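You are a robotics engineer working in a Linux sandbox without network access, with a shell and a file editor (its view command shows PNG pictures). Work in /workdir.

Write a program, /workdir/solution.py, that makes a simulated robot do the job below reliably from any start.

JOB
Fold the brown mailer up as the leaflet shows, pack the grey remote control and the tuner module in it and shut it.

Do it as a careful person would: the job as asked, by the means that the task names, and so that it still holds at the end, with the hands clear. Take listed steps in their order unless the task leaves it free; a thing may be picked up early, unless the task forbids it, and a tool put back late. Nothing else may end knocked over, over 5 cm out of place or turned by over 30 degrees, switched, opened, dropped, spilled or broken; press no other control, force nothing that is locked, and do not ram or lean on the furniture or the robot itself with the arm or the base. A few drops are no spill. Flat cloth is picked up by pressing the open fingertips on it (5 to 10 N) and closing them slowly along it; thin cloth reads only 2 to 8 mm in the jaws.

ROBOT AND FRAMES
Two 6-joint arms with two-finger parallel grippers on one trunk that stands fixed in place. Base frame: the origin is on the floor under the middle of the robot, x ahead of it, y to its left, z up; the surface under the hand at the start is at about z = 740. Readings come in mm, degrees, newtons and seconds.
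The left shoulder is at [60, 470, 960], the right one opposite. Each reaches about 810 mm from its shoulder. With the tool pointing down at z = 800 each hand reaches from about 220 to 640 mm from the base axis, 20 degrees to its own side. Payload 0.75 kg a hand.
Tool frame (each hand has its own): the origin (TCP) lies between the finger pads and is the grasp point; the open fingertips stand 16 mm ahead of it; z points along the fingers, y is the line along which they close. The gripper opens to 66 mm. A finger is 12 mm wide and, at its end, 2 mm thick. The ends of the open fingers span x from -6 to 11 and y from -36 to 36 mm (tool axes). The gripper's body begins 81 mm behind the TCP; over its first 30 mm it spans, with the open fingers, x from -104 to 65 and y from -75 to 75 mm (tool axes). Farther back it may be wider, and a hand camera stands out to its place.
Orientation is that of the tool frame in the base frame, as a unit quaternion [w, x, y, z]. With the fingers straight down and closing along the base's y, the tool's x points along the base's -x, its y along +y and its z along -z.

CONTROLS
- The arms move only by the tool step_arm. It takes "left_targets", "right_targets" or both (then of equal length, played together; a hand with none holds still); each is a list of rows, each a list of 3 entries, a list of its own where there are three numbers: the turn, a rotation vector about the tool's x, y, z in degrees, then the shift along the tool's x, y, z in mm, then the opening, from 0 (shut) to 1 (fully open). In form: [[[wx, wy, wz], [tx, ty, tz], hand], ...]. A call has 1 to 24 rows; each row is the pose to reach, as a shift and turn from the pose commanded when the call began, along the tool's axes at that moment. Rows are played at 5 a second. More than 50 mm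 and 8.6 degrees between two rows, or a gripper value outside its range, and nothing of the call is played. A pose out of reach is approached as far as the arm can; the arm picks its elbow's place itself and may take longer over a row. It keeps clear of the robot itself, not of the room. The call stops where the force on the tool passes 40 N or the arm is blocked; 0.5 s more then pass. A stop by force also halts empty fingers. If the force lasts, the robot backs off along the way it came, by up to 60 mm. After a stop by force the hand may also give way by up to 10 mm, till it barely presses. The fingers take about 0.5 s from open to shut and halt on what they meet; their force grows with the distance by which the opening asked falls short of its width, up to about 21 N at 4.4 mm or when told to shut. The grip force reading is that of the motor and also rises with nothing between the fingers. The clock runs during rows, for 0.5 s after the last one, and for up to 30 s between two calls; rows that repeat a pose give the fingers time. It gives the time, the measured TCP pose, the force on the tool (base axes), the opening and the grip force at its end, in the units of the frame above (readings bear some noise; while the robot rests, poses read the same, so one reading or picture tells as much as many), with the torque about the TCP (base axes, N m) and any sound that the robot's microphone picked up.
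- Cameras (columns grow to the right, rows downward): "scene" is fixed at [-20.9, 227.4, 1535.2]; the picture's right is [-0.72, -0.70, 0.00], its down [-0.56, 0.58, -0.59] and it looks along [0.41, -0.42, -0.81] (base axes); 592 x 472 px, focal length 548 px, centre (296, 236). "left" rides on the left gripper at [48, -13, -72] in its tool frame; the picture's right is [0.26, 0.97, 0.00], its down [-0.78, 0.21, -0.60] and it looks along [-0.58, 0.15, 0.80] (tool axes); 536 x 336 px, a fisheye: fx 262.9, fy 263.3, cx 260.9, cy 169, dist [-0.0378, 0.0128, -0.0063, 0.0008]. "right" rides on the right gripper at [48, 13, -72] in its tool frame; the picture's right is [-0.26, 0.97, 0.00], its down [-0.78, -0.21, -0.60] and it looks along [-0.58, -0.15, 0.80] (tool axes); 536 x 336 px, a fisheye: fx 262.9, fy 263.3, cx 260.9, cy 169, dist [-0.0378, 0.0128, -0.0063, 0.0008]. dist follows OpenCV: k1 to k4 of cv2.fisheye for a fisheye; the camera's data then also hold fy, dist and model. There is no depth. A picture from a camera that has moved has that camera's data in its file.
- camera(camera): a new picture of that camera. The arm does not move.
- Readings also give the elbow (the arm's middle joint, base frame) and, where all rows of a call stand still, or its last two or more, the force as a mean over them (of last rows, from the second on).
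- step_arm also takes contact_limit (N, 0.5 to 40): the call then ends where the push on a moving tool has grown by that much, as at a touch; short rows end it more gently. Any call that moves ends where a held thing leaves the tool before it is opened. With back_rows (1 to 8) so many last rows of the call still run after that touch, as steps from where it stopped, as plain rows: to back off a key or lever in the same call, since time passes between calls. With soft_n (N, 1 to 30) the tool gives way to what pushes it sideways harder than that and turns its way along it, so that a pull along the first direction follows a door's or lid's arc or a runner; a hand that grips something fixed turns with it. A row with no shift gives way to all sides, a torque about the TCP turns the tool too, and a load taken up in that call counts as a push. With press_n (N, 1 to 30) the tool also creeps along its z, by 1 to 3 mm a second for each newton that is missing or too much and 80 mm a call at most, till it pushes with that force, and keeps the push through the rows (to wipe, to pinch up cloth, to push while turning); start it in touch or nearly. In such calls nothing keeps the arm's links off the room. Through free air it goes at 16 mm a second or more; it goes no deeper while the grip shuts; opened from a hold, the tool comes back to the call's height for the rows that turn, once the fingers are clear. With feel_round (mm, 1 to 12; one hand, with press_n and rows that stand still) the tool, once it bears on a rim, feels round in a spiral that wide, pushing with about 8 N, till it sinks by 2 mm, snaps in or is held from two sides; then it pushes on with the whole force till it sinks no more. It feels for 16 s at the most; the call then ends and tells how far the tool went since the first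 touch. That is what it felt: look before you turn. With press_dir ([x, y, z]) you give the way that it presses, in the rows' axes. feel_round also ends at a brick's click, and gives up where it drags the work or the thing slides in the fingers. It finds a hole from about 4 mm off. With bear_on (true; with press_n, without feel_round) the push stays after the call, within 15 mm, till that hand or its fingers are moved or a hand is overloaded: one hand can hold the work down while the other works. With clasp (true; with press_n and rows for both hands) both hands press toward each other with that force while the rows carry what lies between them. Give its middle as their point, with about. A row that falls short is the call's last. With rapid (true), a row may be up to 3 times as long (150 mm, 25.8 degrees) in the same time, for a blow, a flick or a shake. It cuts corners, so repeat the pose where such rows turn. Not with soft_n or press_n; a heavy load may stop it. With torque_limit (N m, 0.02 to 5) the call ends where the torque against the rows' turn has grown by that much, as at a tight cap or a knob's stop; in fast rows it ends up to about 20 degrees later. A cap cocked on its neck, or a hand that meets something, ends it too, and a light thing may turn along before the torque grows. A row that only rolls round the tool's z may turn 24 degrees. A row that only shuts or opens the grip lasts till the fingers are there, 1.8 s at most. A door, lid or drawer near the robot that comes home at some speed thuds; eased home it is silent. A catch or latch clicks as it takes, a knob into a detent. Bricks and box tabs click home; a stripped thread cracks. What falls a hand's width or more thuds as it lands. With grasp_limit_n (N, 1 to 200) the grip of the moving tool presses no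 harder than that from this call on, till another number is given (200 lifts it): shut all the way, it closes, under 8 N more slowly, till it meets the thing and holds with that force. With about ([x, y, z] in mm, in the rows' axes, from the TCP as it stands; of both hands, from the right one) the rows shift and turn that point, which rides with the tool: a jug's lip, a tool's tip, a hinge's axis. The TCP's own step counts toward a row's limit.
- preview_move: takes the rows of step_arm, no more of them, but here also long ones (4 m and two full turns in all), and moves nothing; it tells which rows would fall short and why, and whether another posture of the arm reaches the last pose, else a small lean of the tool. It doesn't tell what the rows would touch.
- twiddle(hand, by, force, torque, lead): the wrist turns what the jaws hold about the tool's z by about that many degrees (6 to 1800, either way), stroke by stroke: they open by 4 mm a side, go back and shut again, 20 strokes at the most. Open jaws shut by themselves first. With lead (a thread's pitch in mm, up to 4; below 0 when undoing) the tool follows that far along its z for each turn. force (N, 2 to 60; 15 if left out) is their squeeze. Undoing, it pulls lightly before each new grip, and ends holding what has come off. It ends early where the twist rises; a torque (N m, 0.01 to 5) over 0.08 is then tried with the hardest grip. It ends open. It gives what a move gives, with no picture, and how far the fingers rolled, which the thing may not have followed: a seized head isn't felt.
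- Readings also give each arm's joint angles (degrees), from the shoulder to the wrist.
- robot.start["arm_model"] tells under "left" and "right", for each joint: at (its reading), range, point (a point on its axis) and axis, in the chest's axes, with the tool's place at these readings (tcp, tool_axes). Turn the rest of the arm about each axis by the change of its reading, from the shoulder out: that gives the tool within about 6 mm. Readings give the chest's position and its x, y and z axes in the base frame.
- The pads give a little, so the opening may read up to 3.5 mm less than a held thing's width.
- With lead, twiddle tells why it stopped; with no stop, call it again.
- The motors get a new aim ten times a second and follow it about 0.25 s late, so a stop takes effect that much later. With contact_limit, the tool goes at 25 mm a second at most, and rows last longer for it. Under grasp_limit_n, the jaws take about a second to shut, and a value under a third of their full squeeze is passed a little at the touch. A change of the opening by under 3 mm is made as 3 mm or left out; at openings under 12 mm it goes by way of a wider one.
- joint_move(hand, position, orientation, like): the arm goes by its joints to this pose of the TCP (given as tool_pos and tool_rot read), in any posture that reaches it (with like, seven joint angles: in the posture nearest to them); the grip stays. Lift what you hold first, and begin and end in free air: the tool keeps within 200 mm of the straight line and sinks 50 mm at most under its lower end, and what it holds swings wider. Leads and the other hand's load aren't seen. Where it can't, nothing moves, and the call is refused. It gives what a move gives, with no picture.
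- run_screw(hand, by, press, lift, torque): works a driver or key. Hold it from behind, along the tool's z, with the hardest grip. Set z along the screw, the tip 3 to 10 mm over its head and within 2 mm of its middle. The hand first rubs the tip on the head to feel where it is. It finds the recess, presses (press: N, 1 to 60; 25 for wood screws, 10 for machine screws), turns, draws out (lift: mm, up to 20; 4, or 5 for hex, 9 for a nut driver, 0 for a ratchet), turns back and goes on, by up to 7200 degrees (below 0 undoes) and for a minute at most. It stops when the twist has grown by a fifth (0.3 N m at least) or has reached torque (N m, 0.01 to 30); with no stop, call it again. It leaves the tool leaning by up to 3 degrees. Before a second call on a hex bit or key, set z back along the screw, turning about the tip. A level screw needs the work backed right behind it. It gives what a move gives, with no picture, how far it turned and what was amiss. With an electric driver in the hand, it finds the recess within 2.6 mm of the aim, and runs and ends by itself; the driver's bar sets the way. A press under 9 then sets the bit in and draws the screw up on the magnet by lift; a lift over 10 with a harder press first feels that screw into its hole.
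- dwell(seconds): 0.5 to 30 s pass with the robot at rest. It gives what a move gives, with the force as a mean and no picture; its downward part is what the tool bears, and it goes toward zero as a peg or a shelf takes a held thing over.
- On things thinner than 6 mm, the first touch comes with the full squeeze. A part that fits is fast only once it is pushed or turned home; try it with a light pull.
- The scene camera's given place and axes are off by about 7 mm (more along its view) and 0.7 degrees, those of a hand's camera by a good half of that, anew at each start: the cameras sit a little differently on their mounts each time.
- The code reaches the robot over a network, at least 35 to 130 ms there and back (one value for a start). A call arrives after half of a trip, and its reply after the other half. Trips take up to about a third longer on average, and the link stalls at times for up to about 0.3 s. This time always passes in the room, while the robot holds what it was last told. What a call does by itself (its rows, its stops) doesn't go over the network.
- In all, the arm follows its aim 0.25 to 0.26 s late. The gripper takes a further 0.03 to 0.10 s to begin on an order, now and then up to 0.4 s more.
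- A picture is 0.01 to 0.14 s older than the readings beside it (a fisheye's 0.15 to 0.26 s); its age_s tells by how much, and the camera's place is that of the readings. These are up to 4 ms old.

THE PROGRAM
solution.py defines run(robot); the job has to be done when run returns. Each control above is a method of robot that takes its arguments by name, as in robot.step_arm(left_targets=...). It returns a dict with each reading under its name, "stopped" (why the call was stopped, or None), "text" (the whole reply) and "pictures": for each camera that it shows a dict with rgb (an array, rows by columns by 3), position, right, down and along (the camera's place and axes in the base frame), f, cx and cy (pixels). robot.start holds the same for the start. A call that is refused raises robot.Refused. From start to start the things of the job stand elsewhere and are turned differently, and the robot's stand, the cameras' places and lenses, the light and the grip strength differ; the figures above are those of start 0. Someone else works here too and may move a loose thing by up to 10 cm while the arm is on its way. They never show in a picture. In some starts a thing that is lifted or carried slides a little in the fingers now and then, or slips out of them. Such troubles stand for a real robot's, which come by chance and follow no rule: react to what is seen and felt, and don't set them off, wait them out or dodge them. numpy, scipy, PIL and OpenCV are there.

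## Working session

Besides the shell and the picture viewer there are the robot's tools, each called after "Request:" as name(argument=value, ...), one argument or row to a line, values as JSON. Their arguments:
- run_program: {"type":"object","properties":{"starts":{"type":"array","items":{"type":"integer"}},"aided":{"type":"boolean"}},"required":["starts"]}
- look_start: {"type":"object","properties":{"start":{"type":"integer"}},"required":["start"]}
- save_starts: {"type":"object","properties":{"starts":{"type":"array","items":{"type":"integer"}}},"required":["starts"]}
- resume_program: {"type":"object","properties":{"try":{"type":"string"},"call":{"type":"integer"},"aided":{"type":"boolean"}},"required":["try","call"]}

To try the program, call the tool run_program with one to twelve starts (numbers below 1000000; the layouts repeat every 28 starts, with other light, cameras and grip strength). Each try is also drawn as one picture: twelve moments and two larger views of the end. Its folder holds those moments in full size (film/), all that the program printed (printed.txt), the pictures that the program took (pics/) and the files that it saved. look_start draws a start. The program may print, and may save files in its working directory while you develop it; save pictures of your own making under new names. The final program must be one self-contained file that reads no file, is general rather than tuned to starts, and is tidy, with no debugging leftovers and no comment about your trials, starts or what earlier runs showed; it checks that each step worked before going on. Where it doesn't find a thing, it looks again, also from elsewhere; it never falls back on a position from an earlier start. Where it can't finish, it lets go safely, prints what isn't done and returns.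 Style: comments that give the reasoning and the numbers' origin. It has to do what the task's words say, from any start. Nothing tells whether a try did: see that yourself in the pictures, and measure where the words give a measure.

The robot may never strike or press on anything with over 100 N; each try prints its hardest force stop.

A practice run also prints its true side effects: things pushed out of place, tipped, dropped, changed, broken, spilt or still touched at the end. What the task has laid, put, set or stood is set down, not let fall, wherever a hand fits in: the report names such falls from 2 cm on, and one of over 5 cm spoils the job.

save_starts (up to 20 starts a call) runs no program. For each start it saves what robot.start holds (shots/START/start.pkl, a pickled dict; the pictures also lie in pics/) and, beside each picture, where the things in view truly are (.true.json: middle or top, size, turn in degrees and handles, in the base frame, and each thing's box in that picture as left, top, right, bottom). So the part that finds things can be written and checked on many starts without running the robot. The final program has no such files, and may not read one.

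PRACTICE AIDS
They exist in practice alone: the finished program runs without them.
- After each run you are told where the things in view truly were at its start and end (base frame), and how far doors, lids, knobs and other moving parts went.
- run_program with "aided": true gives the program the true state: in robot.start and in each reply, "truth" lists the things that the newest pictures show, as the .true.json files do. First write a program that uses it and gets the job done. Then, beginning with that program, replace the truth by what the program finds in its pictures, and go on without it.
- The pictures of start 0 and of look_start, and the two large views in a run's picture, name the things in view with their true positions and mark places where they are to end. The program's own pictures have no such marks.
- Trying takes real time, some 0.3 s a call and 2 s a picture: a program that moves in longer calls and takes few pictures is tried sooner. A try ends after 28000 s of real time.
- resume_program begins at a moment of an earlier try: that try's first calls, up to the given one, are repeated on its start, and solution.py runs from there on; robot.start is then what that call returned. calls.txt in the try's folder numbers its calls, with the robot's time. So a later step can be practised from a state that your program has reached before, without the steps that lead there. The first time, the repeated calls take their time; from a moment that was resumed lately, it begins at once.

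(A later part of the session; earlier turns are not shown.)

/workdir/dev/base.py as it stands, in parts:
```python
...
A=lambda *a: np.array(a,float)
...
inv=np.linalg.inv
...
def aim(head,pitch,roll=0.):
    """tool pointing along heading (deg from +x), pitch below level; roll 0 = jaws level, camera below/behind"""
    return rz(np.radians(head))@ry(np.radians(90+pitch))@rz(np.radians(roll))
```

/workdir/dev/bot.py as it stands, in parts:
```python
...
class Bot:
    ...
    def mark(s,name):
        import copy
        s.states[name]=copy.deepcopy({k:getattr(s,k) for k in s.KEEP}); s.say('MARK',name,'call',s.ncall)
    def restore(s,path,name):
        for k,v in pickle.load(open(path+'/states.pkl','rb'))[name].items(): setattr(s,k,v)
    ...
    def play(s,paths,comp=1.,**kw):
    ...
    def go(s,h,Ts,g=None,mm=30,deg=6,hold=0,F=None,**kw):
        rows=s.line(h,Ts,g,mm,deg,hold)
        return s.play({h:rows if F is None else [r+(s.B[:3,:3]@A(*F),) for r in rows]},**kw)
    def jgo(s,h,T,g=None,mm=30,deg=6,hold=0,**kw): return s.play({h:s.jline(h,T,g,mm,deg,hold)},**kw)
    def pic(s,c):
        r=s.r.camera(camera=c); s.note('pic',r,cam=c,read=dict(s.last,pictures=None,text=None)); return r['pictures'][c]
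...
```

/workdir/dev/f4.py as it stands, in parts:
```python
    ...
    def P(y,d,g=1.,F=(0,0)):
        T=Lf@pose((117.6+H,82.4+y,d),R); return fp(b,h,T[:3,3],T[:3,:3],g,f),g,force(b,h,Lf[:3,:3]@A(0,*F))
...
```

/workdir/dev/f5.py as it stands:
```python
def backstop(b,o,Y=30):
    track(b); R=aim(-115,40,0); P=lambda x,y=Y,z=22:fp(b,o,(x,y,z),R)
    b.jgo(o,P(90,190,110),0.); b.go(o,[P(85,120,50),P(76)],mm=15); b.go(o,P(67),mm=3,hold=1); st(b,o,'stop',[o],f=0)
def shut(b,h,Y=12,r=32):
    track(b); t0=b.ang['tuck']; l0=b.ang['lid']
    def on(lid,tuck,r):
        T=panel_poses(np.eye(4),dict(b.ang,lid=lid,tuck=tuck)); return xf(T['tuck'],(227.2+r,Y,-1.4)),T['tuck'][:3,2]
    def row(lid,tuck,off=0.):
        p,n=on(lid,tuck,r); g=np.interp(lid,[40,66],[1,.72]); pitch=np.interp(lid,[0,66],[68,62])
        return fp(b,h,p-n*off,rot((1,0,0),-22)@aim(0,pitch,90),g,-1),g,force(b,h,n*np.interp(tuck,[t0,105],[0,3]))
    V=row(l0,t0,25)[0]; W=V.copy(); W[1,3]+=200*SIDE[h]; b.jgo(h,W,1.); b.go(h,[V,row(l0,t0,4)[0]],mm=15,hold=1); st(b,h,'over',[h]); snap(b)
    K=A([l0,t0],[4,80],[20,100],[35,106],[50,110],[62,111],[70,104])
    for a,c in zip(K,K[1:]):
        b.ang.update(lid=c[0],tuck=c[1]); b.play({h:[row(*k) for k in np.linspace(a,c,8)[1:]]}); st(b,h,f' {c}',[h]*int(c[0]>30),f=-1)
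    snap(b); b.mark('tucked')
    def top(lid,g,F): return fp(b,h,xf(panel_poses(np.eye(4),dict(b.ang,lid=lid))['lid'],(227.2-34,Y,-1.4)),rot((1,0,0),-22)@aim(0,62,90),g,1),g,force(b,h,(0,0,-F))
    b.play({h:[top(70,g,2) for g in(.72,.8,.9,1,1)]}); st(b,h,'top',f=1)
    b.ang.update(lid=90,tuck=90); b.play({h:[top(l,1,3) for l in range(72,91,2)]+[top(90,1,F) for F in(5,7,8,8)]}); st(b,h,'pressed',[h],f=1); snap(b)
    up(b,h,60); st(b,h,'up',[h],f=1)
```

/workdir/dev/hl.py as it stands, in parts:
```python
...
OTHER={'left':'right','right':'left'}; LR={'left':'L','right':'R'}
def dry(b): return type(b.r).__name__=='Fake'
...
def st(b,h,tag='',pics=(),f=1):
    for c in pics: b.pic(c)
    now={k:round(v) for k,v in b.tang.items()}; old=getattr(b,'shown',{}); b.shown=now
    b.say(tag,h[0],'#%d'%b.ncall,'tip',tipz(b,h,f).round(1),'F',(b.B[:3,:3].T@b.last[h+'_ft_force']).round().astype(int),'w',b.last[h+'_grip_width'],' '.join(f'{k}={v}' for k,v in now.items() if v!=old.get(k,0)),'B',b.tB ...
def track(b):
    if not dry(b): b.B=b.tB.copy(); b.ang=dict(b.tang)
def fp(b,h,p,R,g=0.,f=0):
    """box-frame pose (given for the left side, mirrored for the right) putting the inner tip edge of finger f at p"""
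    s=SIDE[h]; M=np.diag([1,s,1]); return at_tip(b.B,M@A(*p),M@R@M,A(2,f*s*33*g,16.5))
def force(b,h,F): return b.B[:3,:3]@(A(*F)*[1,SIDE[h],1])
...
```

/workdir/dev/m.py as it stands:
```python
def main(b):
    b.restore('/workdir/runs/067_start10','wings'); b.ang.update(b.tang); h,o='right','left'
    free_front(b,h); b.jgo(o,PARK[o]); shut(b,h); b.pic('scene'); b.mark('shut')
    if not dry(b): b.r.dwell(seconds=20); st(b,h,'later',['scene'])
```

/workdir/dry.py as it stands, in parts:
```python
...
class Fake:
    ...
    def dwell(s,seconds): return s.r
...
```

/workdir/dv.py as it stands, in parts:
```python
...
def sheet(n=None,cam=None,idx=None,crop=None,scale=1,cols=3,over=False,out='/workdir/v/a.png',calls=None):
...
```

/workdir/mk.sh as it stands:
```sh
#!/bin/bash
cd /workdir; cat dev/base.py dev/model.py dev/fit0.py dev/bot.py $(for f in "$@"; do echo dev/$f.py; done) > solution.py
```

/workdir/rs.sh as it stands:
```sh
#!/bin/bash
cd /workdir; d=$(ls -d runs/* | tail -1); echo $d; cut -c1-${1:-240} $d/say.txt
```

View /workdir/v/b.png

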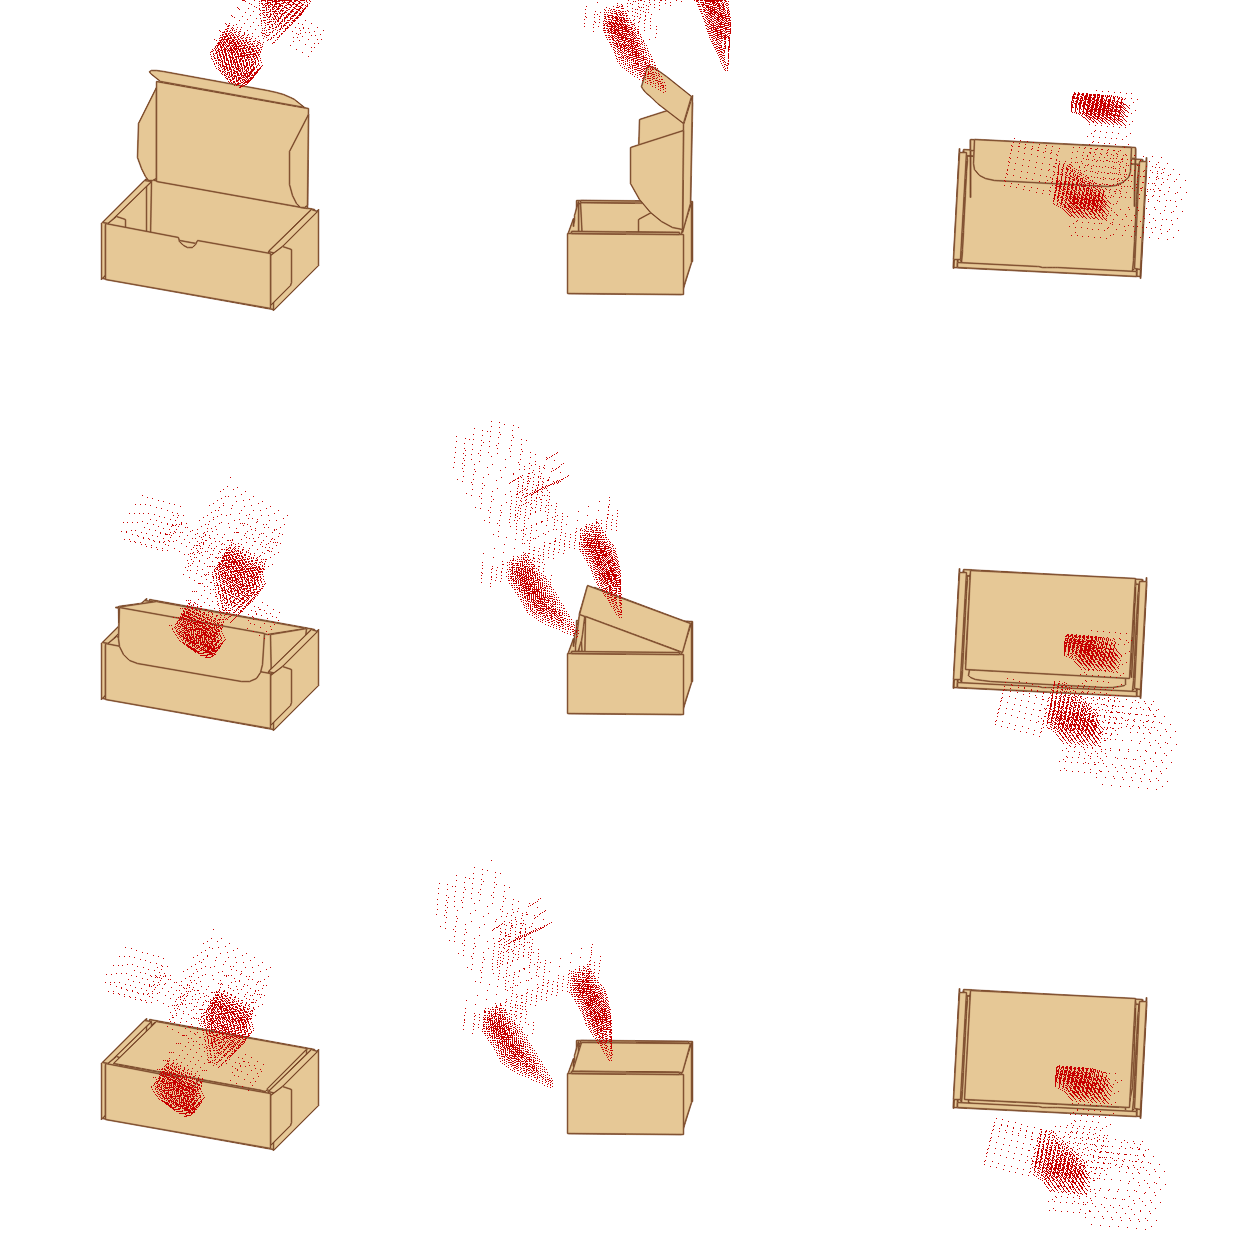

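Request:
resume_program(
  try="067_start10",
  call=347,
  aided=true,
)

```text
start 10: the program ran to its end; ended at 718 s after 24 calls; force stops 0; side effects: none; picture: runs/068_start10/film.png
truly, at the start (base frame, mm): brown mailer middle [372.0, -4.0, 741.0], turned -90.0 degrees; grey remote control middle [371.0, -353.0, 749.0], turned 87.0 degrees; brown mailer inside top [376.0, -3.0, 743.0], turned -90.0 degrees; tuner module middle [395.0, 300.0, 748.0], turned 51.0 degrees; brown mailer right front ear middle [287.0, -119.0, 741.0], turned to -0.0 degrees (shut 90.0, open 0.0); brown mailer right outer wall middle [372.0, -128.0, 741.0], turned to -0.0 degrees (shut 90.0, open 0.0); brown mailer right wall top middle [373.0, -161.0, 741.0], turned to 0.0 degrees (shut 90.0, open 0.0); brown mailer right inner wall middle [373.0, -195.0, 741.0], turned to 0.0 degrees (shut 90.0, open 0.0); brown mailer left front ear middle [285.0, 111.0, 741.0], turned to -0.0 degrees (shut 90.0, open 0.0); brown mailer front wall middle [285.0, -4.0, 741.0], turned to 0.0 degrees (shut 90.0, open 0.0); brown mailer left outer wall middle [371.0, 120.0, 741.0], turned to -0.0 degrees (shut 90.0, open 0.0); brown mailer right back ear middle [458.0, -118.0, 741.0], turned to 0.0 degrees (shut 90.0, open 0.0); brown mailer left wall top middle [370.0, 154.0, 741.0], turned to 0.0 degrees (shut 90.0, open 0.0); brown mailer left inner wall middle [370.0, 188.0, 741.0], turned to 0.0 degrees (shut 90.0, open 0.0); brown mailer back wall middle [459.0, -3.0, 741.0], turned to -0.0 degrees (shut 90.0, open 0.0); brown mailer left back ear middle [456.0, 112.0, 741.0], turned to 0.0 degrees (shut 90.0, open 0.0)
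truly, at the end (base frame, mm): brown mailer middle [352.0, 11.0, 741.0], turned -102.0 degrees; grey remote control middle [384.0, 2.0, 752.0], turned 168.0 degrees; brown mailer inside top [356.0, 10.0, 743.0], turned -102.0 degrees; tuner module middle [324.0, 13.0, 751.0], turned -7.0 degrees; brown mailer lid middle [387.0, 3.0, 854.0], turned to 20.4 degrees (shut 90.0, open 0.0); brown mailer tuck flap middle [342.0, 13.0, 910.0], turned to 58.4 degrees (shut 90.0, open 0.0); brown mailer right lid wing middle [350.0, -73.0, 846.0], turned to 88.1 degrees (shut 90.0, open 0.0); brown mailer right wall top middle [334.0, -78.0, 803.0], turned to 83.5 degrees (shut 90.0, open 0.0); brown mailer left lid wing middle [383.0, 87.0, 846.0], turned to 92.1 degrees (shut 90.0, open 0.0); brown mailer front wall middle [297.0, 22.0, 772.0], turned to 90.0 degrees (shut 90.0, open 0.0); brown mailer right inner wall middle [335.0, -74.0, 773.0], turned to 95.8 degrees (shut 90.0, open 0.0); brown mailer back wall middle [407.0, -1.0, 772.0], turned to 90.8 degrees (shut 90.0, open 0.0); brown mailer right outer wall middle [333.0, -81.0, 772.0], turned to 89.6 degrees (shut 90.0, open 0.0); brown mailer right back ear middle [365.0, -84.0, 770.0], turned to 89.5 degrees (shut 90.0, open 0.0); brown mailer left wall top middle [371.0, 99.0, 802.0], turned to 93.2 degrees (shut 90.0, open 0.0); brown mailer left inner wall middle [370.0, 95.0, 772.0], turned to 86.1 degrees (shut 90.0, open 0.0)
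truly, parts that move: brown mailer right front ear turns from 90 (shut) to 0 (open) degrees: -0 at the start, -0 to 89.5 on the way, 89.5 at the end; brown mailer right outer wall turns from 90 (shut) to 0 (open) degrees: -0 at the start, -0 to 89.6 on the way, 89.6 at the end; brown mailer right wall top turns from 90 (shut) to 0 (open) degrees: 0 at the start, 0 to 83.8 on the way, 83.5 at the end; brown mailer right inner wall turns from 90 (shut) to 0 (open) degrees: 0 at the start, 0 to 95.8 on the way, 95.8 at the end; brown mailer left front ear turns from 90 (shut) to 0 (open) degrees: -0 at the start, -0 to -0 on the way, -0 at the end; brown mailer front wall turns from 90 (shut) to 0 (open) degrees: 0 at the start, 0 to 91.3 on the way, 90 at the end; brown mailer left outer wall turns from 90 (shut) to 0 (open) degrees: -0 at the start, -0 to 89.6 on the way, 89.6 at the end; brown mailer right back ear turns from 90 (shut) to 0 (open) degrees: 0 at the start, 0 to 89.5 on the way, 89.5 at the end
```

```bash
cd /workdir && ./rs.sh 150 && python3 -c "
from dv import *
sheet(68,cols=3,scale=.75)"
```

```text
runs/068_start10
free r #349 tip [-73.8 219.1  99.9] F [ 5  6 -3] w 26.0 fearL=90 outerL=90 topL=93 innerL=86 fearR=90 outerR=90 topR=84 innerR=96 front=90 back=90 lid
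over r #353 tip [ 97.2  20.  214.2] F [7 9 1] w 65.8 lid=0 tuck=56 B [401.  -9.] -5
 [ 4. 80.] r #354 tip [ 13.7  10.9 176. ] F [7 9 4] w 65.8 back=91 lid=10 tuck=77 B [401.  -9.] -5
 [ 20. 100.] r #355 tip [ -8.4  11.1 155.9] F [2 7 7] w 65.8 lid=23 tuck=101 B [401.  -9.] -5
 [ 35. 106.] r #357 tip [-20.5  13.4 134.7] F [0 2 6] w 66.1 lid=33 tuck=104 B [410. -11.] -3
 [ 50. 110.] r #359 tip [-19.9  21.7 103.3] F [1 2 3] w 58.8 lid=28 tuck=58 B [413. -13.] -4
 [ 62. 111.] r #361 tip [-22.5  22.   85.8] F [3 2 7] w 50.1 lid=30 tuck=63 B [397. -10.] -10
 [ 70. 104.] r #363 tip [-20.5  22.3  81.2] F [ 3  0 13] w 50.1 tuck=68 B [397. -10.] -10
MARK tucked call 363
top r #364 tip [-0.9 17.1 93.9] F [ 2 -3 10] w 66.1 lid=38 tuck=69 B [373.   6.] -11
pressed r #366 tip [ 3.6 14.5 88.1] F [ 3 -3 33] w 66.1 lid=39 tuck=79 B [372.   7.] -11
up r #368 tip [-20.3  12.4 118.6] F [ 0  0 -4] w 66.1 lid=22 tuck=62 B [353.  11.] -12
MARK shut call 369
later r #370 tip [-20.3  12.4 118.6] F [ 0  0 -4] w 66.1 lid=20 tuck=58 B [352.  11.] -12
```

View /workdir/v/a.png

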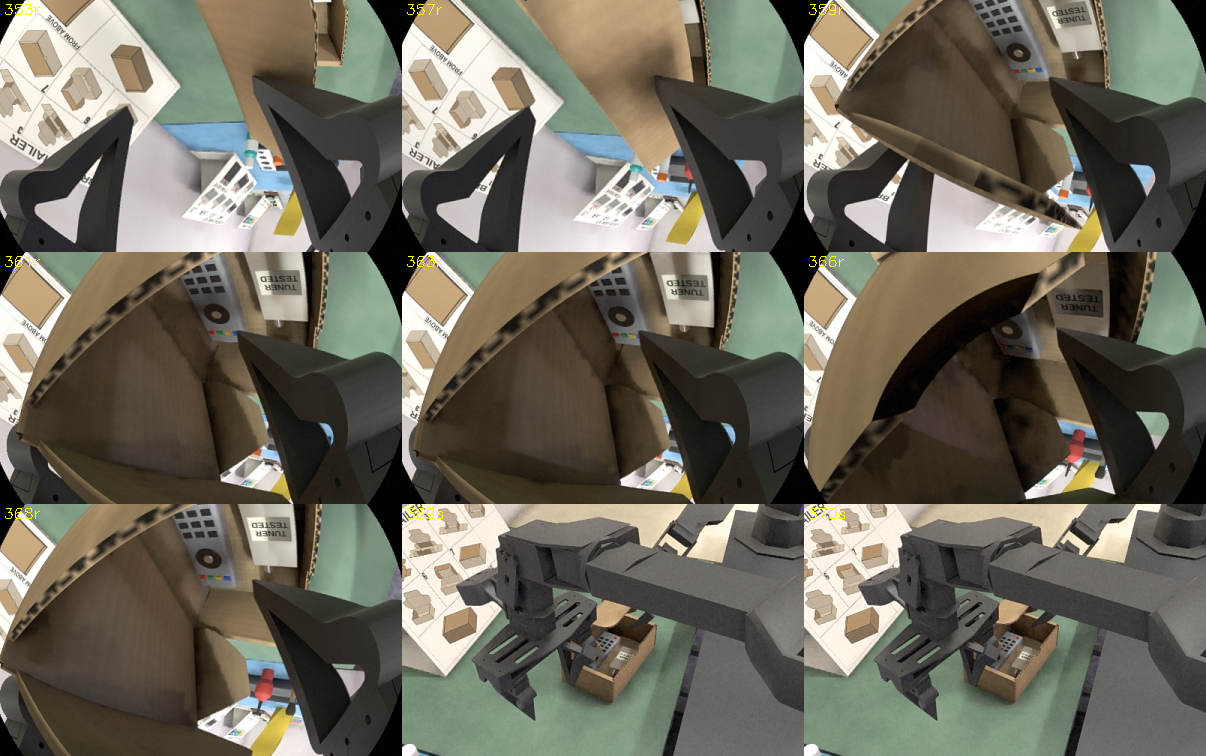

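```bash
cd /workdir && python3 - <<'EOF'
s=open('dev/f5.py').read()
i=s.index('def shut')
s='''def backstop(b,o,Y=36):
    track(b); R=aim(-114,30,-90); P=lambda x,y=Y,z=34:fp(b,o,(x,y,z),R)
    b.jgo(o,P(95,200,90),0.); b.go(o,[P(88,120,45),P(74)],mm=15); b.go(o,P(62),mm=3,hold=1); st(b,o,'stop',[o],f=0)
'''+s[i:].replace('Y=12','Y=-15').replace("b.play({h:[row(*k) for k in np.linspace(a,c,8)[1:]]})","b.play({h:[row(*k) for k in np.linspace(a,c,8)[1:]],o:[(b.want[o],0.,force(b,o,(-2*u/66,0,0))) for u in np.linspace(a[0],c[0],8)[1:]]})").replace("track(b); t0","o=OTHER[h]; track(b); t0")
open('dev/f5.py','w').write(s)
EOF
sed -i "s/b.jgo(o,PARK\[o\]);/backstop(b,o); b.mark('stop');/" dev/m.py && ./mk.sh hl f1 f2 f3 f4 f5 m && python3 dry.py 10 67 wings
```

```text
350 ['backstop:574', 'main:593'] 13  margin 2
351 ['backstop:574', 'main:593'] 5 lroot/back:-0@4 lroot/lid:-1@4 lroot/outerL:2@4 lroot/wingL:-0@4 margin 3
356 ['shut:585', 'main:593'] 7 lroot/back:-0@0 lroot/lid:-1@0 lroot/outerL:2@0 lroot/wingL:0@0 margin 5
357 ['shut:585', 'main:593'] 7 lroot/back:-0@0 lroot/lid:-0@0 lroot/outerL:2@0 lroot/wingL:3@0 margin 5
358 ['shut:585', 'main:593'] 7 lroot/back:-0@0 lroot/lid:-0@0 lroot/outerL:2@0 lroot/wingL:3@0 margin 5
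360 ['shut:585', 'main:593'] 7 lroot/back:-0@0 lroot/lid:-0@0 lroot/outerL:2@0 lroot/wingL:4@0 margin 5
362 ['shut:585', 'main:593'] 7 lroot/back:-0@0 lroot/lid:-0@0 lroot/outerL:2@0 lroot/wingL:4@0 margin 5
364 ['shut:585', 'main:593'] 7 lroot/back:-0@0 lroot/lid:-0@0 lroot/outerL:2@0 lroot/wingL:4@0 margin 5
dry ok 16 calls
```

View /workdir/v/b.png

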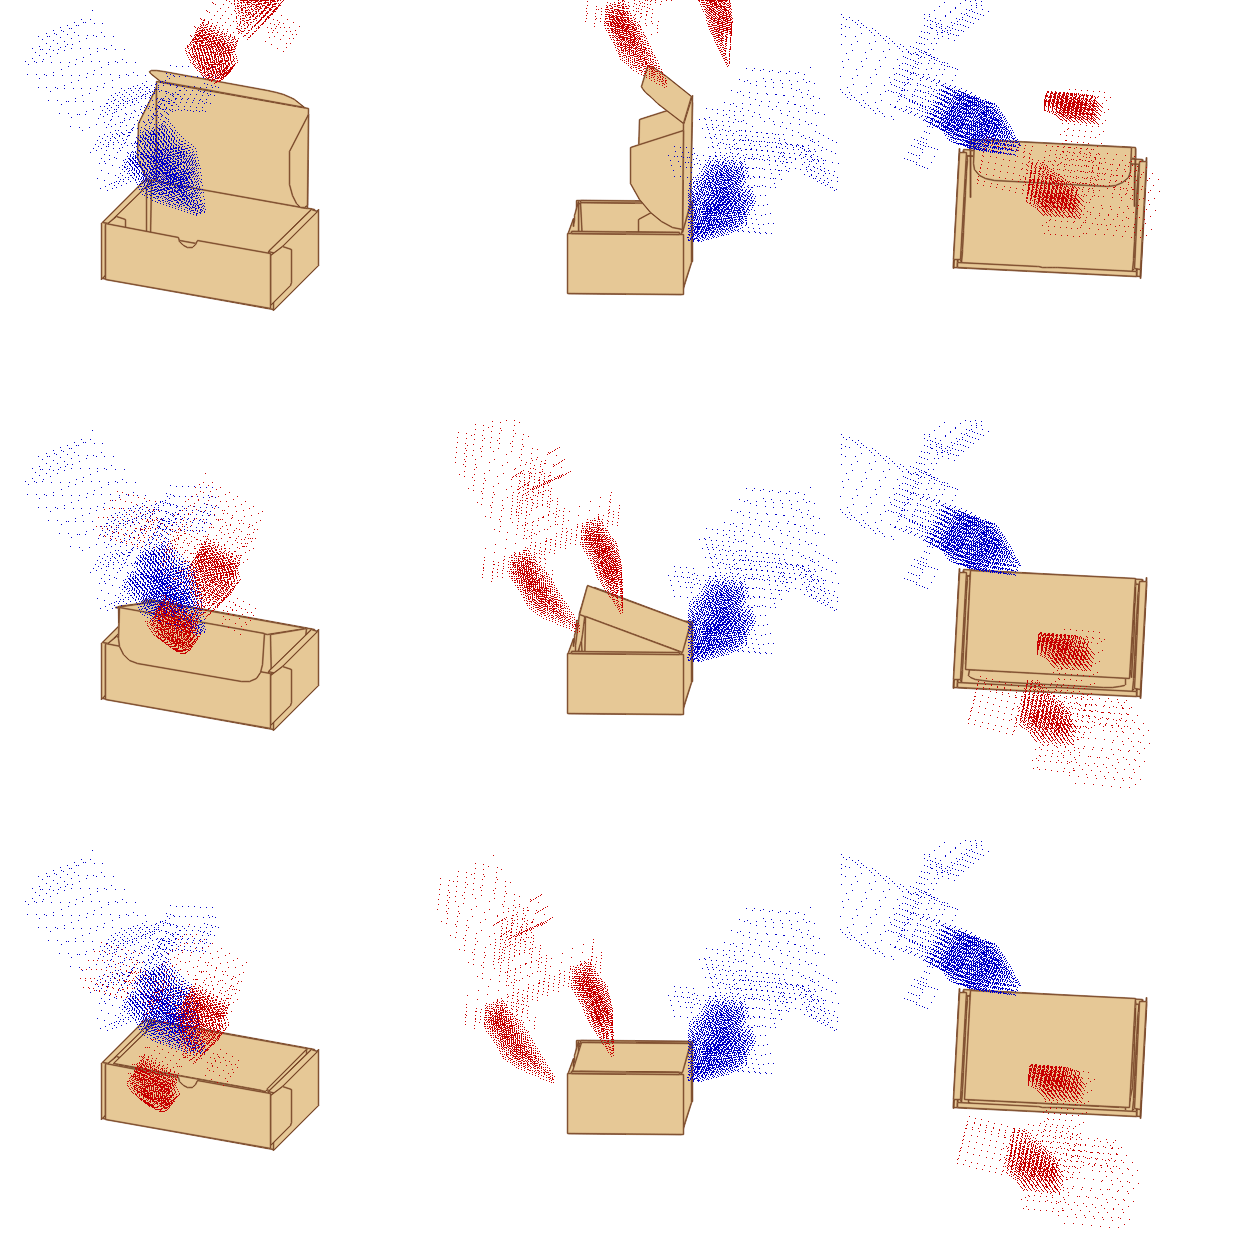

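Request:
resume_program(
  try="067_start10",
  call=347,
  aided=true,
)

```text
start 10: the program crashed; ended at 669 s after 3 calls; force stops 0; side effects: none; picture: runs/069_start10/film.png
truly, at the start (base frame, mm): brown mailer middle [372.0, -4.0, 741.0], turned -90.0 degrees; grey remote control middle [371.0, -353.0, 749.0], turned 87.0 degrees; brown mailer inside top [376.0, -3.0, 743.0], turned -90.0 degrees; tuner module middle [395.0, 300.0, 748.0], turned 51.0 degrees; brown mailer right front ear middle [287.0, -119.0, 741.0], turned to -0.0 degrees (shut 90.0, open 0.0); brown mailer right outer wall middle [372.0, -128.0, 741.0], turned to -0.0 degrees (shut 90.0, open 0.0); brown mailer right wall top middle [373.0, -161.0, 741.0], turned to 0.0 degrees (shut 90.0, open 0.0); brown mailer right inner wall middle [373.0, -195.0, 741.0], turned to 0.0 degrees (shut 90.0, open 0.0); brown mailer left front ear middle [285.0, 111.0, 741.0], turned to -0.0 degrees (shut 90.0, open 0.0); brown mailer front wall middle [285.0, -4.0, 741.0], turned to 0.0 degrees (shut 90.0, open 0.0); brown mailer left outer wall middle [371.0, 120.0, 741.0], turned to -0.0 degrees (shut 90.0, open 0.0); brown mailer right back ear middle [458.0, -118.0, 741.0], turned to 0.0 degrees (shut 90.0, open 0.0); brown mailer left wall top middle [370.0, 154.0, 741.0], turned to 0.0 degrees (shut 90.0, open 0.0); brown mailer left inner wall middle [370.0, 188.0, 741.0], turned to 0.0 degrees (shut 90.0, open 0.0); brown mailer back wall middle [459.0, -3.0, 741.0], turned to -0.0 degrees (shut 90.0, open 0.0); brown mailer left back ear middle [456.0, 112.0, 741.0], turned to 0.0 degrees (shut 90.0, open 0.0)
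truly, at the end (base frame, mm): brown mailer middle [401.0, -9.0, 741.0], turned -95.0 degrees; grey remote control middle [432.0, -12.0, 752.0], turned 176.0 degrees; brown mailer inside top [405.0, -10.0, 743.0], turned -95.0 degrees; tuner module middle [370.0, -10.0, 751.0], turned -1.0 degrees; brown mailer left lid wing middle [442.0, 69.0, 858.0], turned to 92.3 degrees (shut 90.0, open 0.0); brown mailer right wall top middle [393.0, -99.0, 803.0], turned to 83.5 degrees (shut 90.0, open 0.0); brown mailer right front ear middle [362.0, -97.0, 771.0], turned to 89.5 degrees (shut 90.0, open 0.0); brown mailer left wall top middle [408.0, 81.0, 802.0], turned to 93.2 degrees (shut 90.0, open 0.0); brown mailer right outer wall middle [393.0, -102.0, 772.0], turned to 89.6 degrees (shut 90.0, open 0.0); brown mailer left outer wall middle [408.0, 84.0, 772.0], turned to 89.6 degrees (shut 90.0, open 0.0); brown mailer right inner wall middle [394.0, -95.0, 773.0], turned to 95.7 degrees (shut 90.0, open 0.0); brown mailer right lid wing middle [429.0, -95.0, 858.0], turned to 88.1 degrees (shut 90.0, open 0.0); brown mailer left inner wall middle [408.0, 77.0, 772.0], turned to 86.1 degrees (shut 90.0, open 0.0); screen cleaner middle [550.0, 377.0, 792.0], turned -90.0 degrees; swab tube middle [475.0, 377.0, 785.0], turned -90.0 degrees; brown mailer lid middle [458.0, -14.0, 857.0], turned to -0.8 degrees (shut 90.0, open 0.0)
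truly, parts that move: brown mailer right front ear turns from 90 (shut) to 0 (open) degrees: -0 at the start, -0 to 89.5 on the way, 89.5 at the end; brown mailer right outer wall turns from 90 (shut) to 0 (open) degrees: -0 at the start, -0 to 89.6 on the way, 89.6 at the end; brown mailer right wall top turns from 90 (shut) to 0 (open) degrees: 0 at the start, 0 to 83.5 on the way, 83.5 at the end; brown mailer right inner wall turns from 90 (shut) to 0 (open) degrees: 0 at the start, 0 to 95.7 on the way, 95.7 at the end; brown mailer left front ear turns from 90 (shut) to 0 (open) degrees: -0 at the start, -0 to -0 on the way, -0 at the end; brown mailer front wall turns from 90 (shut) to 0 (open) degrees: 0 at the start, 0 to 90 on the way, 90 at the end; brown mailer left outer wall turns from 90 (shut) to 0 (open) degrees: -0 at the start, -0 to 89.6 on the way, 89.6 at the end; brown mailer right back ear turns from 90 (shut) to 0 (open) degrees: 0 at the start, 0 to 0 on the way, 0 at the end
Traceback (most recent call last):
  File "solution.py", line 337, in run
    try: main(b)
         ~~~~^^^
  File "solution.py", line 593, in main
    free_front(b,h); backstop(b,o); b.mark('stop'); shut(b,h); b.pic('scene'); b.mark('shut')
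                     ~~~~~~~~^^^^^
  File "solution.py", line 574, in backstop
    b.jgo(o,P(95,200,90),0.); b.go(o,[P(88,120,45),P(74)],mm=15); b.go(o,P(62),mm=3,hold=1); st(b,o,'stop',[o],f=0)
                              ~~~~^^^^^^^^^^^^^^^^^^^^^^^^^^^^^^
  File "solution.py", line 273, in go
    return s.play({h:rows if F is None else [r+(s.B[:3,:3]@A(*F),) for r in rows]},**kw)
           ~~~~~~^^^^^^^^^^^^^^^^^^^^^^^^^^^^^^^^^^^^^^^^^^^^^^^^^^^^^^^^^^^^^^^^^^^^^^^
  File "solution.py", line 224, in play
    e=step(h,now[h],*goal[h]); d=err6(inv(now[h][0])@e[0])
  File "solution.py", line 218, in step
    if margin(q)<1: raise RuntimeError(f'{h} cannot reach {T[:3,3].round()} {q} from {prev[3]}')
                    ^^^^^^^^^^^^^^^^^^^^^^^^^^^^^^^^^^^^^^^^^^^^^^^^^^^^^^^^^^^^^^^^^^^^^^^^^^^^
RuntimeError: left cannot reach [494.  59. 786.] [ 28.31898024  69.20903269  45.80688703  58.27153099  75.38678655 -21.78859694] from [ 26.93426505  68.07032057  47.78172294  57.94583722  76.08160248 -23.15909035]
```

```bash
cd /workdir && ./rs.sh 150 && python3 -c "
from dv import *
sheet(None,cols=3,scale=.75)"
```

```text
runs/069_start10
free r #349 tip [-74.5 219.2  99.6] F [ 5  6 -2] w 26.0 fearL=90 outerL=90 topL=93 innerL=86 fearR=90 outerR=90 topR=84 innerR=96 front=90 back=90 lidTraceback (most recent call last):
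  File "<string>", line 3, in <module>
    sheet(None,cols=3,scale=.75)
    ~~~~~^^^^^^^^^^^^^^^^^^^^^^^
  File "/workdir/dv.py", line 18, in sheet
    mosaic(ims,out,cols,1)
    ~~~~~~^^^^^^^^^^^^^^^^
  File "/workdir/tools.py", line 5, in mosaic
    h=max(i.shape[0] for i in ims); w=max(i.shape[1] for i in ims)
ValueError: max() iterable argument is empty
```

View /workdir/v/a.png

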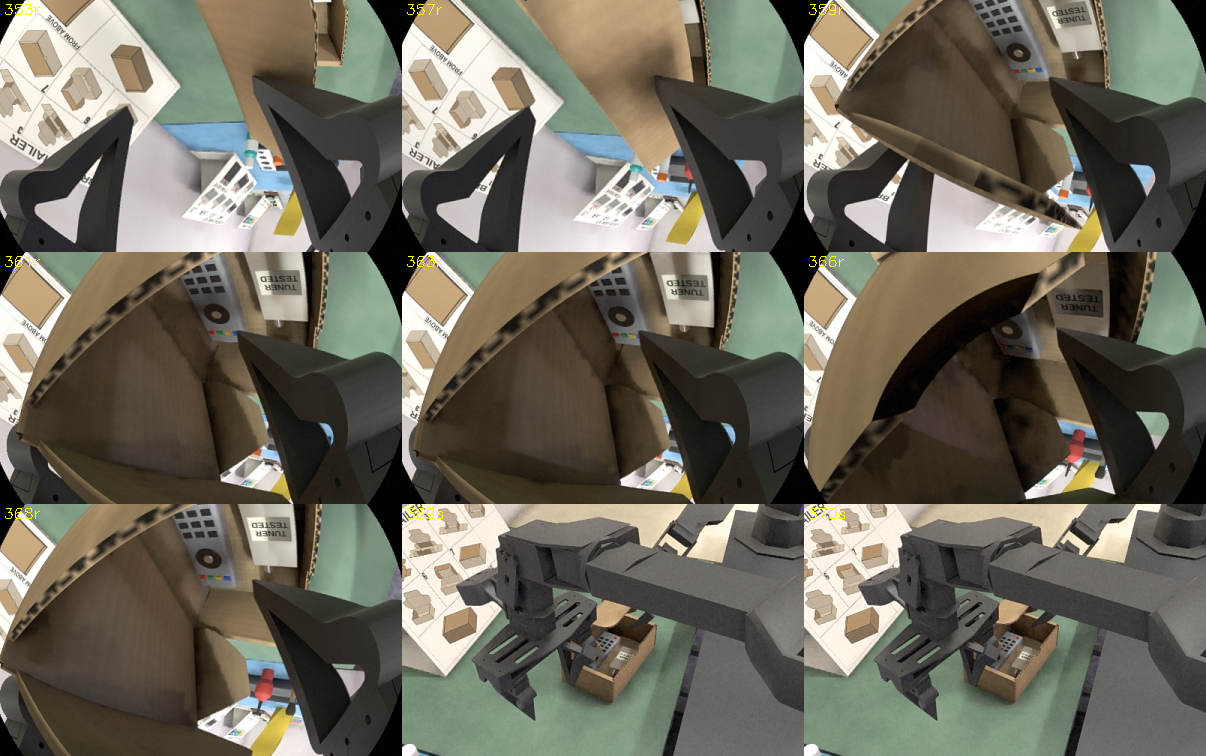

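```bash
cd /workdir && cat >> dev/f5.py <<'EOF'
def slide_box(b,o,B):
    track(b); b.play({o:[(b.want[o],0.,A(0,0,-F)) for F in(4,1)]}); b.go(o,B@inv(b.B)@b.want[o],mm=5,deg=1.5,hold=1,F=(0,0,-1)); st(b,o,'slid',f=0); b.B=B
EOF
sed -i "s/free_front(b,h); backstop/slide_box(b,h,box_pose(368,0,0)); free_front(b,h); backstop/" dev/m.py && ./mk.sh hl f1 f2 f3 f4 f5 m && python3 dry.py 10 67 wings | tail -3
```

```text
364 ['shut:585', 'main:595'] 7 lroot/back:-0@0 lroot/lid:-0@0 lroot/outerL:2@0 lroot/wingL:4@0 
366 ['shut:585', 'main:595'] 7 lroot/back:-0@0 lroot/lid:-0@0 lroot/outerL:2@0 lroot/wingL:4@0 
dry ok 18 calls
```

Request:
resume_program(
  try="067_start10",
  call=347,
  aided=true,
)

```text
start 10: the program ran to its end; ended at 724 s after 29 calls; force stops 0; side effects: mailer lid is still touched; picture: runs/070_start10/film.png
truly, at the start (base frame, mm): brown mailer middle [372.0, -4.0, 741.0], turned -90.0 degrees; grey remote control middle [371.0, -353.0, 749.0], turned 87.0 degrees; brown mailer inside top [376.0, -3.0, 743.0], turned -90.0 degrees; tuner module middle [395.0, 300.0, 748.0], turned 51.0 degrees; brown mailer right front ear middle [287.0, -119.0, 741.0], turned to -0.0 degrees (shut 90.0, open 0.0); brown mailer right outer wall middle [372.0, -128.0, 741.0], turned to -0.0 degrees (shut 90.0, open 0.0); brown mailer right wall top middle [373.0, -161.0, 741.0], turned to 0.0 degrees (shut 90.0, open 0.0); brown mailer right inner wall middle [373.0, -195.0, 741.0], turned to 0.0 degrees (shut 90.0, open 0.0); brown mailer left front ear middle [285.0, 111.0, 741.0], turned to -0.0 degrees (shut 90.0, open 0.0); brown mailer front wall middle [285.0, -4.0, 741.0], turned to 0.0 degrees (shut 90.0, open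 0.0); brown mailer left outer wall middle [371.0, 120.0, 741.0], turned to -0.0 degrees (shut 90.0, open 0.0); brown mailer right back ear middle [458.0, -118.0, 741.0], turned to 0.0 degrees (shut 90.0, open 0.0); brown mailer left wall top middle [370.0, 154.0, 741.0], turned to 0.0 degrees (shut 90.0, open 0.0); brown mailer left inner wall middle [370.0, 188.0, 741.0], turned to 0.0 degrees (shut 90.0, open 0.0); brown mailer back wall middle [459.0, -3.0, 741.0], turned to -0.0 degrees (shut 90.0, open 0.0); brown mailer left back ear middle [456.0, 112.0, 741.0], turned to 0.0 degrees (shut 90.0, open 0.0)
truly, at the end (base frame, mm): brown mailer middle [302.0, 19.0, 741.0], turned -84.0 degrees; grey remote control middle [334.0, 21.0, 752.0], turned -174.0 degrees; brown mailer inside top [306.0, 19.0, 743.0], turned -84.0 degrees; tuner module middle [271.0, 14.0, 751.0], turned 9.0 degrees; brown mailer lid middle [339.0, 23.0, 854.0], turned to 18.3 degrees (shut 90.0, open 0.0); brown mailer tuck flap middle [294.0, 18.0, 909.0], turned to 63.9 degrees (shut 90.0, open 0.0); brown mailer back wall middle [357.0, 25.0, 772.0], turned to 90.9 degrees (shut 90.0, open 0.0); brown mailer right lid wing middle [326.0, -62.0, 848.0], turned to 88.1 degrees (shut 90.0, open 0.0); brown mailer left lid wing middle [309.0, 101.0, 848.0], turned to 92.0 degrees (shut 90.0, open 0.0); brown mailer right wall top middle [311.0, -71.0, 803.0], turned to 83.4 degrees (shut 90.0, open 0.0); brown mailer left wall top middle [293.0, 109.0, 802.0], turned to 93.1 degrees (shut 90.0, open 0.0); brown mailer front wall middle [245.0, 13.0, 772.0], turned to 90.0 degrees (shut 90.0, open 0.0); brown mailer right inner wall middle [310.0, -67.0, 773.0], turned to 95.8 degrees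 (shut 90.0, open 0.0); brown mailer left inner wall middle [293.0, 105.0, 772.0], turned to 86.3 degrees (shut 90.0, open 0.0); brown mailer left outer wall middle [292.0, 112.0, 772.0], turned to 89.6 degrees (shut 90.0, open 0.0); brown mailer right front ear middle [279.0, -74.0, 771.0], turned to 89.5 degrees (shut 90.0, open 0.0)
truly, parts that move: brown mailer right front ear turns from 90 (shut) to 0 (open) degrees: -0 at the start, -0 to 89.5 on the way, 89.5 at the end; brown mailer right outer wall turns from 90 (shut) to 0 (open) degrees: -0 at the start, -0 to 89.6 on the way, 89.6 at the end; brown mailer right wall top turns from 90 (shut) to 0 (open) degrees: 0 at the start, 0 to 83.5 on the way, 83.4 at the end; brown mailer right inner wall turns from 90 (shut) to 0 (open) degrees: 0 at the start, 0 to 95.8 on the way, 95.8 at the end; brown mailer left front ear turns from 90 (shut) to 0 (open) degrees: -0 at the start, -0 to 89.5 on the way, 89.5 at the end; brown mailer front wall turns from 90 (shut) to 0 (open) degrees: 0 at the start, 0 to 90 on the way, 90 at the end; brown mailer left outer wall turns from 90 (shut) to 0 (open) degrees: -0 at the start, -0 to 89.6 on the way, 89.6 at the end; brown mailer right back ear turns from 90 (shut) to 0 (open) degrees: 0 at the start, 0 to 0 on the way, 0 at the end
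```

```bash
cd /workdir && ./rs.sh 150 && python3 -c "
from dv import *
sheet(None,cols=3,scale=.75)"
```

```text
runs/070_start10
slid r #349 tip [-86.7  40.6  35.2] F [ 5  9 -2] w 2.0 fearL=90 outerL=90 topL=93 innerL=86 fearR=90 outerR=90 topR=84 innerR=96 front=90 back=90 lid=
free r #351 tip [-73.7 219.8  99.3] F [ 5  4 -2] w 26.0  B [366.   2.] 1
stop l #355 tip [60.5 36.9 26.9] F [ 8 -6 -6] w 0.0  B [365.   2.] 2
MARK stop call 355
over r #358 tip [ 97.6  -6.3 213.2] F [ 8 11  2] w 65.8 lid=1 tuck=55 B [365.   2.] 2
 [ 4. 80.] r #359 tip [ 15.5 -16.3 175.6] F [6 7 5] w 65.8 back=91 lid=10 tuck=78 B [365.   2.] 2
 [ 20. 100.] r #360 tip [ -7.7 -16.  157.6] F [2 7 8] w 65.8 lid=23 tuck=99 B [365.   2.] 2
 [ 35. 106.] r #362 tip [-24.8 -17.1 136.3] F [-2  3  8] w 66.1 lid=36 tuck=114 B [365.   2.] 2
 [ 50. 110.] r #364 tip [-23.3  -4.4 101.9] F [2 0 4] w 60.5 lid=19 tuck=64 B [358.   0.] 4
 [ 62. 111.] r #366 tip [-25.7  -6.6  90.1] F [-1  0 12] w 52.4 lid=29 tuck=62 B [358.   2.] 5
 [ 70. 104.] r #368 tip [-24.6  -7.8  88.1] F [-4 -7 22] w 51.0 lid=31 tuck=61 B [358.   3.] 5
MARK tucked call 368
top r #369 tip [ 12.8  -6.  107.8] F [ 4 -3 19] w 66.1 lid=34 tuck=62 B [350.  13.] 5
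pressed r #371 tip [ 15.8  -8.3 101.8] F [  2 -12  35] w 66.1 lid=35 tuck=73 B [350.  15.] 5
up r #373 tip [-18.6 -13.9 118.9] F [ 2  3 -4] w 66.1 topR=83 lid=20 tuck=68 B [302.  19.] 6
MARK shut call 374
later r #375 tip [-18.6 -13.9 118.9] F [ 2  3 -4] w 66.1 lid=18 tuck=64 B [302.  19.] 6
```

View /workdir/v/a.png

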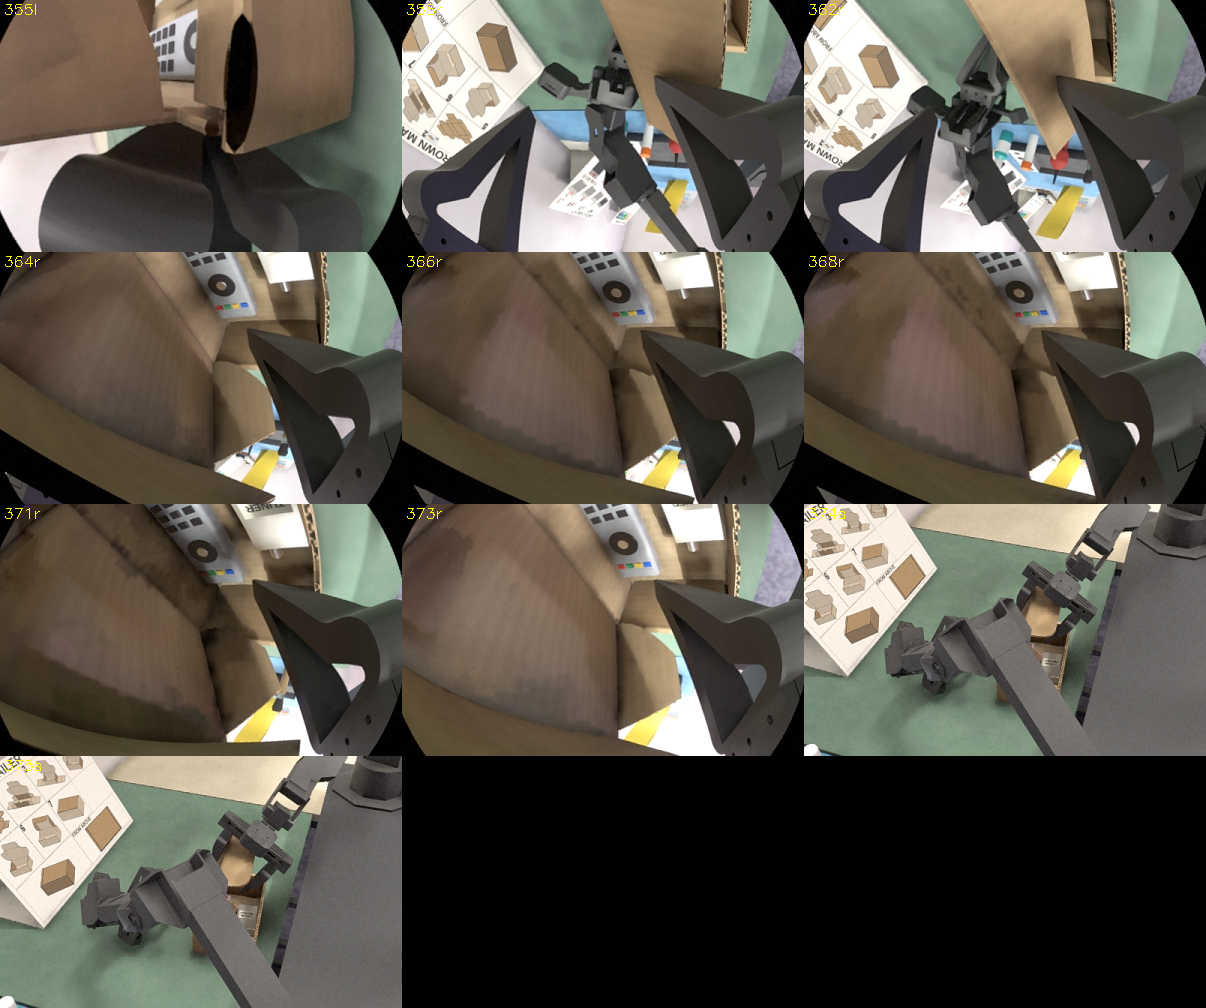

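```bash
cd /workdir && cat >> dev/f5.py <<'EOF'
def nudge(b,h):
    R=aim(-90,15,0); P=lambda y:fp(b,h,(18,y,125),R)
    b.jgo(h,P(170),0.); b.go(h,[P(95),P(62)],mm=10); st(b,h,'nudge',f=0); b.go(h,P(170),mm=15); st(b,h,'off',f=0)
EOF
cat > dev/m.py <<'EOF'
def main(b):
    b.restore('/workdir/runs/070_start10','stop'); b.ang.update(b.tang); h,o='right','left'
    nudge(b,h); b.mark('nudged'); shut(b,h); b.pic('scene'); b.mark('shut')
    if not dry(b): b.r.dwell(seconds=20); st(b,h,'later',['scene'])
EOF
python3 - <<'EOF'
s=open('/workdir/dev/f5.py').read()
s=s.replace("K=A([l0,t0],[4,80],[20,100],[35,106],[50,110],[62,111],[70,104])","K=A([l0,t0],[4,80],[20,98],[35,104],[42,106],[50,108],[62,109],[70,104])").replace("[h]*int(c[0]>30),f=-1)","[h,o]*int(c[0]>40),f=-1)\n        if not dry(b) and c[0]>40 and b.tang['lid']<c[0]-12: return")
open('/workdir/dev/f5.py','w').write(s)
EOF
./mk.sh hl f1 f2 f3 f4 f5 m && python3 dry.py 10 70 stop | grep -v lroot/back
```

```text
dry ok 15 calls
```

Request:
resume_program(
  try="070_start10",
  call=355,
  aided=true,
)

```text
start 10: the program ran to its end; ended at 737 s after 29 calls; force stops 0; side effects: none; picture: runs/071_start10/film.png
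truly, at the start (base frame, mm): brown mailer middle [372.0, -4.0, 741.0], turned -90.0 degrees; grey remote control middle [371.0, -353.0, 749.0], turned 87.0 degrees; brown mailer inside top [376.0, -3.0, 743.0], turned -90.0 degrees; tuner module middle [395.0, 300.0, 748.0], turned 51.0 degrees; brown mailer right front ear middle [287.0, -119.0, 741.0], turned to -0.0 degrees (shut 90.0, open 0.0); brown mailer right outer wall middle [372.0, -128.0, 741.0], turned to -0.0 degrees (shut 90.0, open 0.0); brown mailer right wall top middle [373.0, -161.0, 741.0], turned to 0.0 degrees (shut 90.0, open 0.0); brown mailer right inner wall middle [373.0, -195.0, 741.0], turned to 0.0 degrees (shut 90.0, open 0.0); brown mailer left front ear middle [285.0, 111.0, 741.0], turned to -0.0 degrees (shut 90.0, open 0.0); brown mailer front wall middle [285.0, -4.0, 741.0], turned to 0.0 degrees (shut 90.0, open 0.0); brown mailer left outer wall middle [371.0, 120.0, 741.0], turned to -0.0 degrees (shut 90.0, open 0.0); brown mailer right back ear middle [458.0, -118.0, 741.0], turned to 0.0 degrees (shut 90.0, open 0.0); brown mailer left wall top middle [370.0, 154.0, 741.0], turned to 0.0 degrees (shut 90.0, open 0.0); brown mailer left inner wall middle [370.0, 188.0, 741.0], turned to 0.0 degrees (shut 90.0, open 0.0); brown mailer back wall middle [459.0, -3.0, 741.0], turned to -0.0 degrees (shut 90.0, open 0.0); brown mailer left back ear middle [456.0, 112.0, 741.0], turned to 0.0 degrees (shut 90.0, open 0.0)
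truly, at the end (base frame, mm): brown mailer middle [346.0, 23.0, 741.0], turned -84.0 degrees; grey remote control middle [376.0, 27.0, 752.0], turned -173.0 degrees; brown mailer back wall middle [402.0, 29.0, 772.0], turned to 90.5 degrees (shut 90.0, open 0.0); brown mailer tuck flap middle [295.0, 18.0, 811.0], turned to 101.3 degrees (shut 90.0, open 0.0); brown mailer lid middle [350.0, 24.0, 820.0], turned to 70.5 degrees (shut 90.0, open 0.0); brown mailer left back ear middle [367.0, 116.0, 770.0], turned to 89.5 degrees (shut 90.0, open 0.0); brown mailer front wall middle [288.0, 17.0, 772.0], turned to 88.1 degrees (shut 90.0, open 0.0); brown mailer left lid wing middle [333.0, 104.0, 799.0], turned to 92.1 degrees (shut 90.0, open 0.0); brown mailer left inner wall middle [337.0, 109.0, 772.0], turned to 86.5 degrees (shut 90.0, open 0.0); brown mailer left wall top middle [336.0, 113.0, 802.0], turned to 92.8 degrees (shut 90.0, open 0.0); brown mailer right lid wing middle [350.0, -58.0, 799.0], turned to 92.1 degrees (shut 90.0, open 0.0); brown mailer left outer wall middle [336.0, 116.0, 772.0], turned to 89.6 degrees (shut 90.0, open 0.0); brown mailer right wall top middle [355.0, -66.0, 803.0], turned to 83.5 degrees (shut 90.0, open 0.0); brown mailer right inner wall middle [355.0, -63.0, 773.0], turned to 95.8 degrees (shut 90.0, open 0.0); brown mailer right outer wall middle [355.0, -70.0, 772.0], turned to 89.6 degrees (shut 90.0, open 0.0); air blower middle [400.0, 377.0, 796.0], turned -90.0 degrees
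truly, parts that move: brown mailer right front ear turns from 90 (shut) to 0 (open) degrees: -0 at the start, -0 to 89.5 on the way, 89.5 at the end; brown mailer right outer wall turns from 90 (shut) to 0 (open) degrees: -0 at the start, -0 to 89.6 on the way, 89.6 at the end; brown mailer right wall top turns from 90 (shut) to 0 (open) degrees: 0 at the start, 0 to 83.5 on the way, 83.5 at the end; brown mailer right inner wall turns from 90 (shut) to 0 (open) degrees: 0 at the start, 0 to 95.8 on the way, 95.8 at the end; brown mailer left front ear turns from 90 (shut) to 0 (open) degrees: -0 at the start, -0 to 89.5 on the way, 89.5 at the end; brown mailer front wall turns from 90 (shut) to 0 (open) degrees: 0 at the start, 0 to 90 on the way, 88.1 at the end; brown mailer left outer wall turns from 90 (shut) to 0 (open) degrees: -0 at the start, -0 to 89.6 on the way, 89.6 at the end; brown mailer right back ear turns from 90 (shut) to 0 (open) degrees: 0 at the start, 0 to 0 on the way, 0 at the end
```

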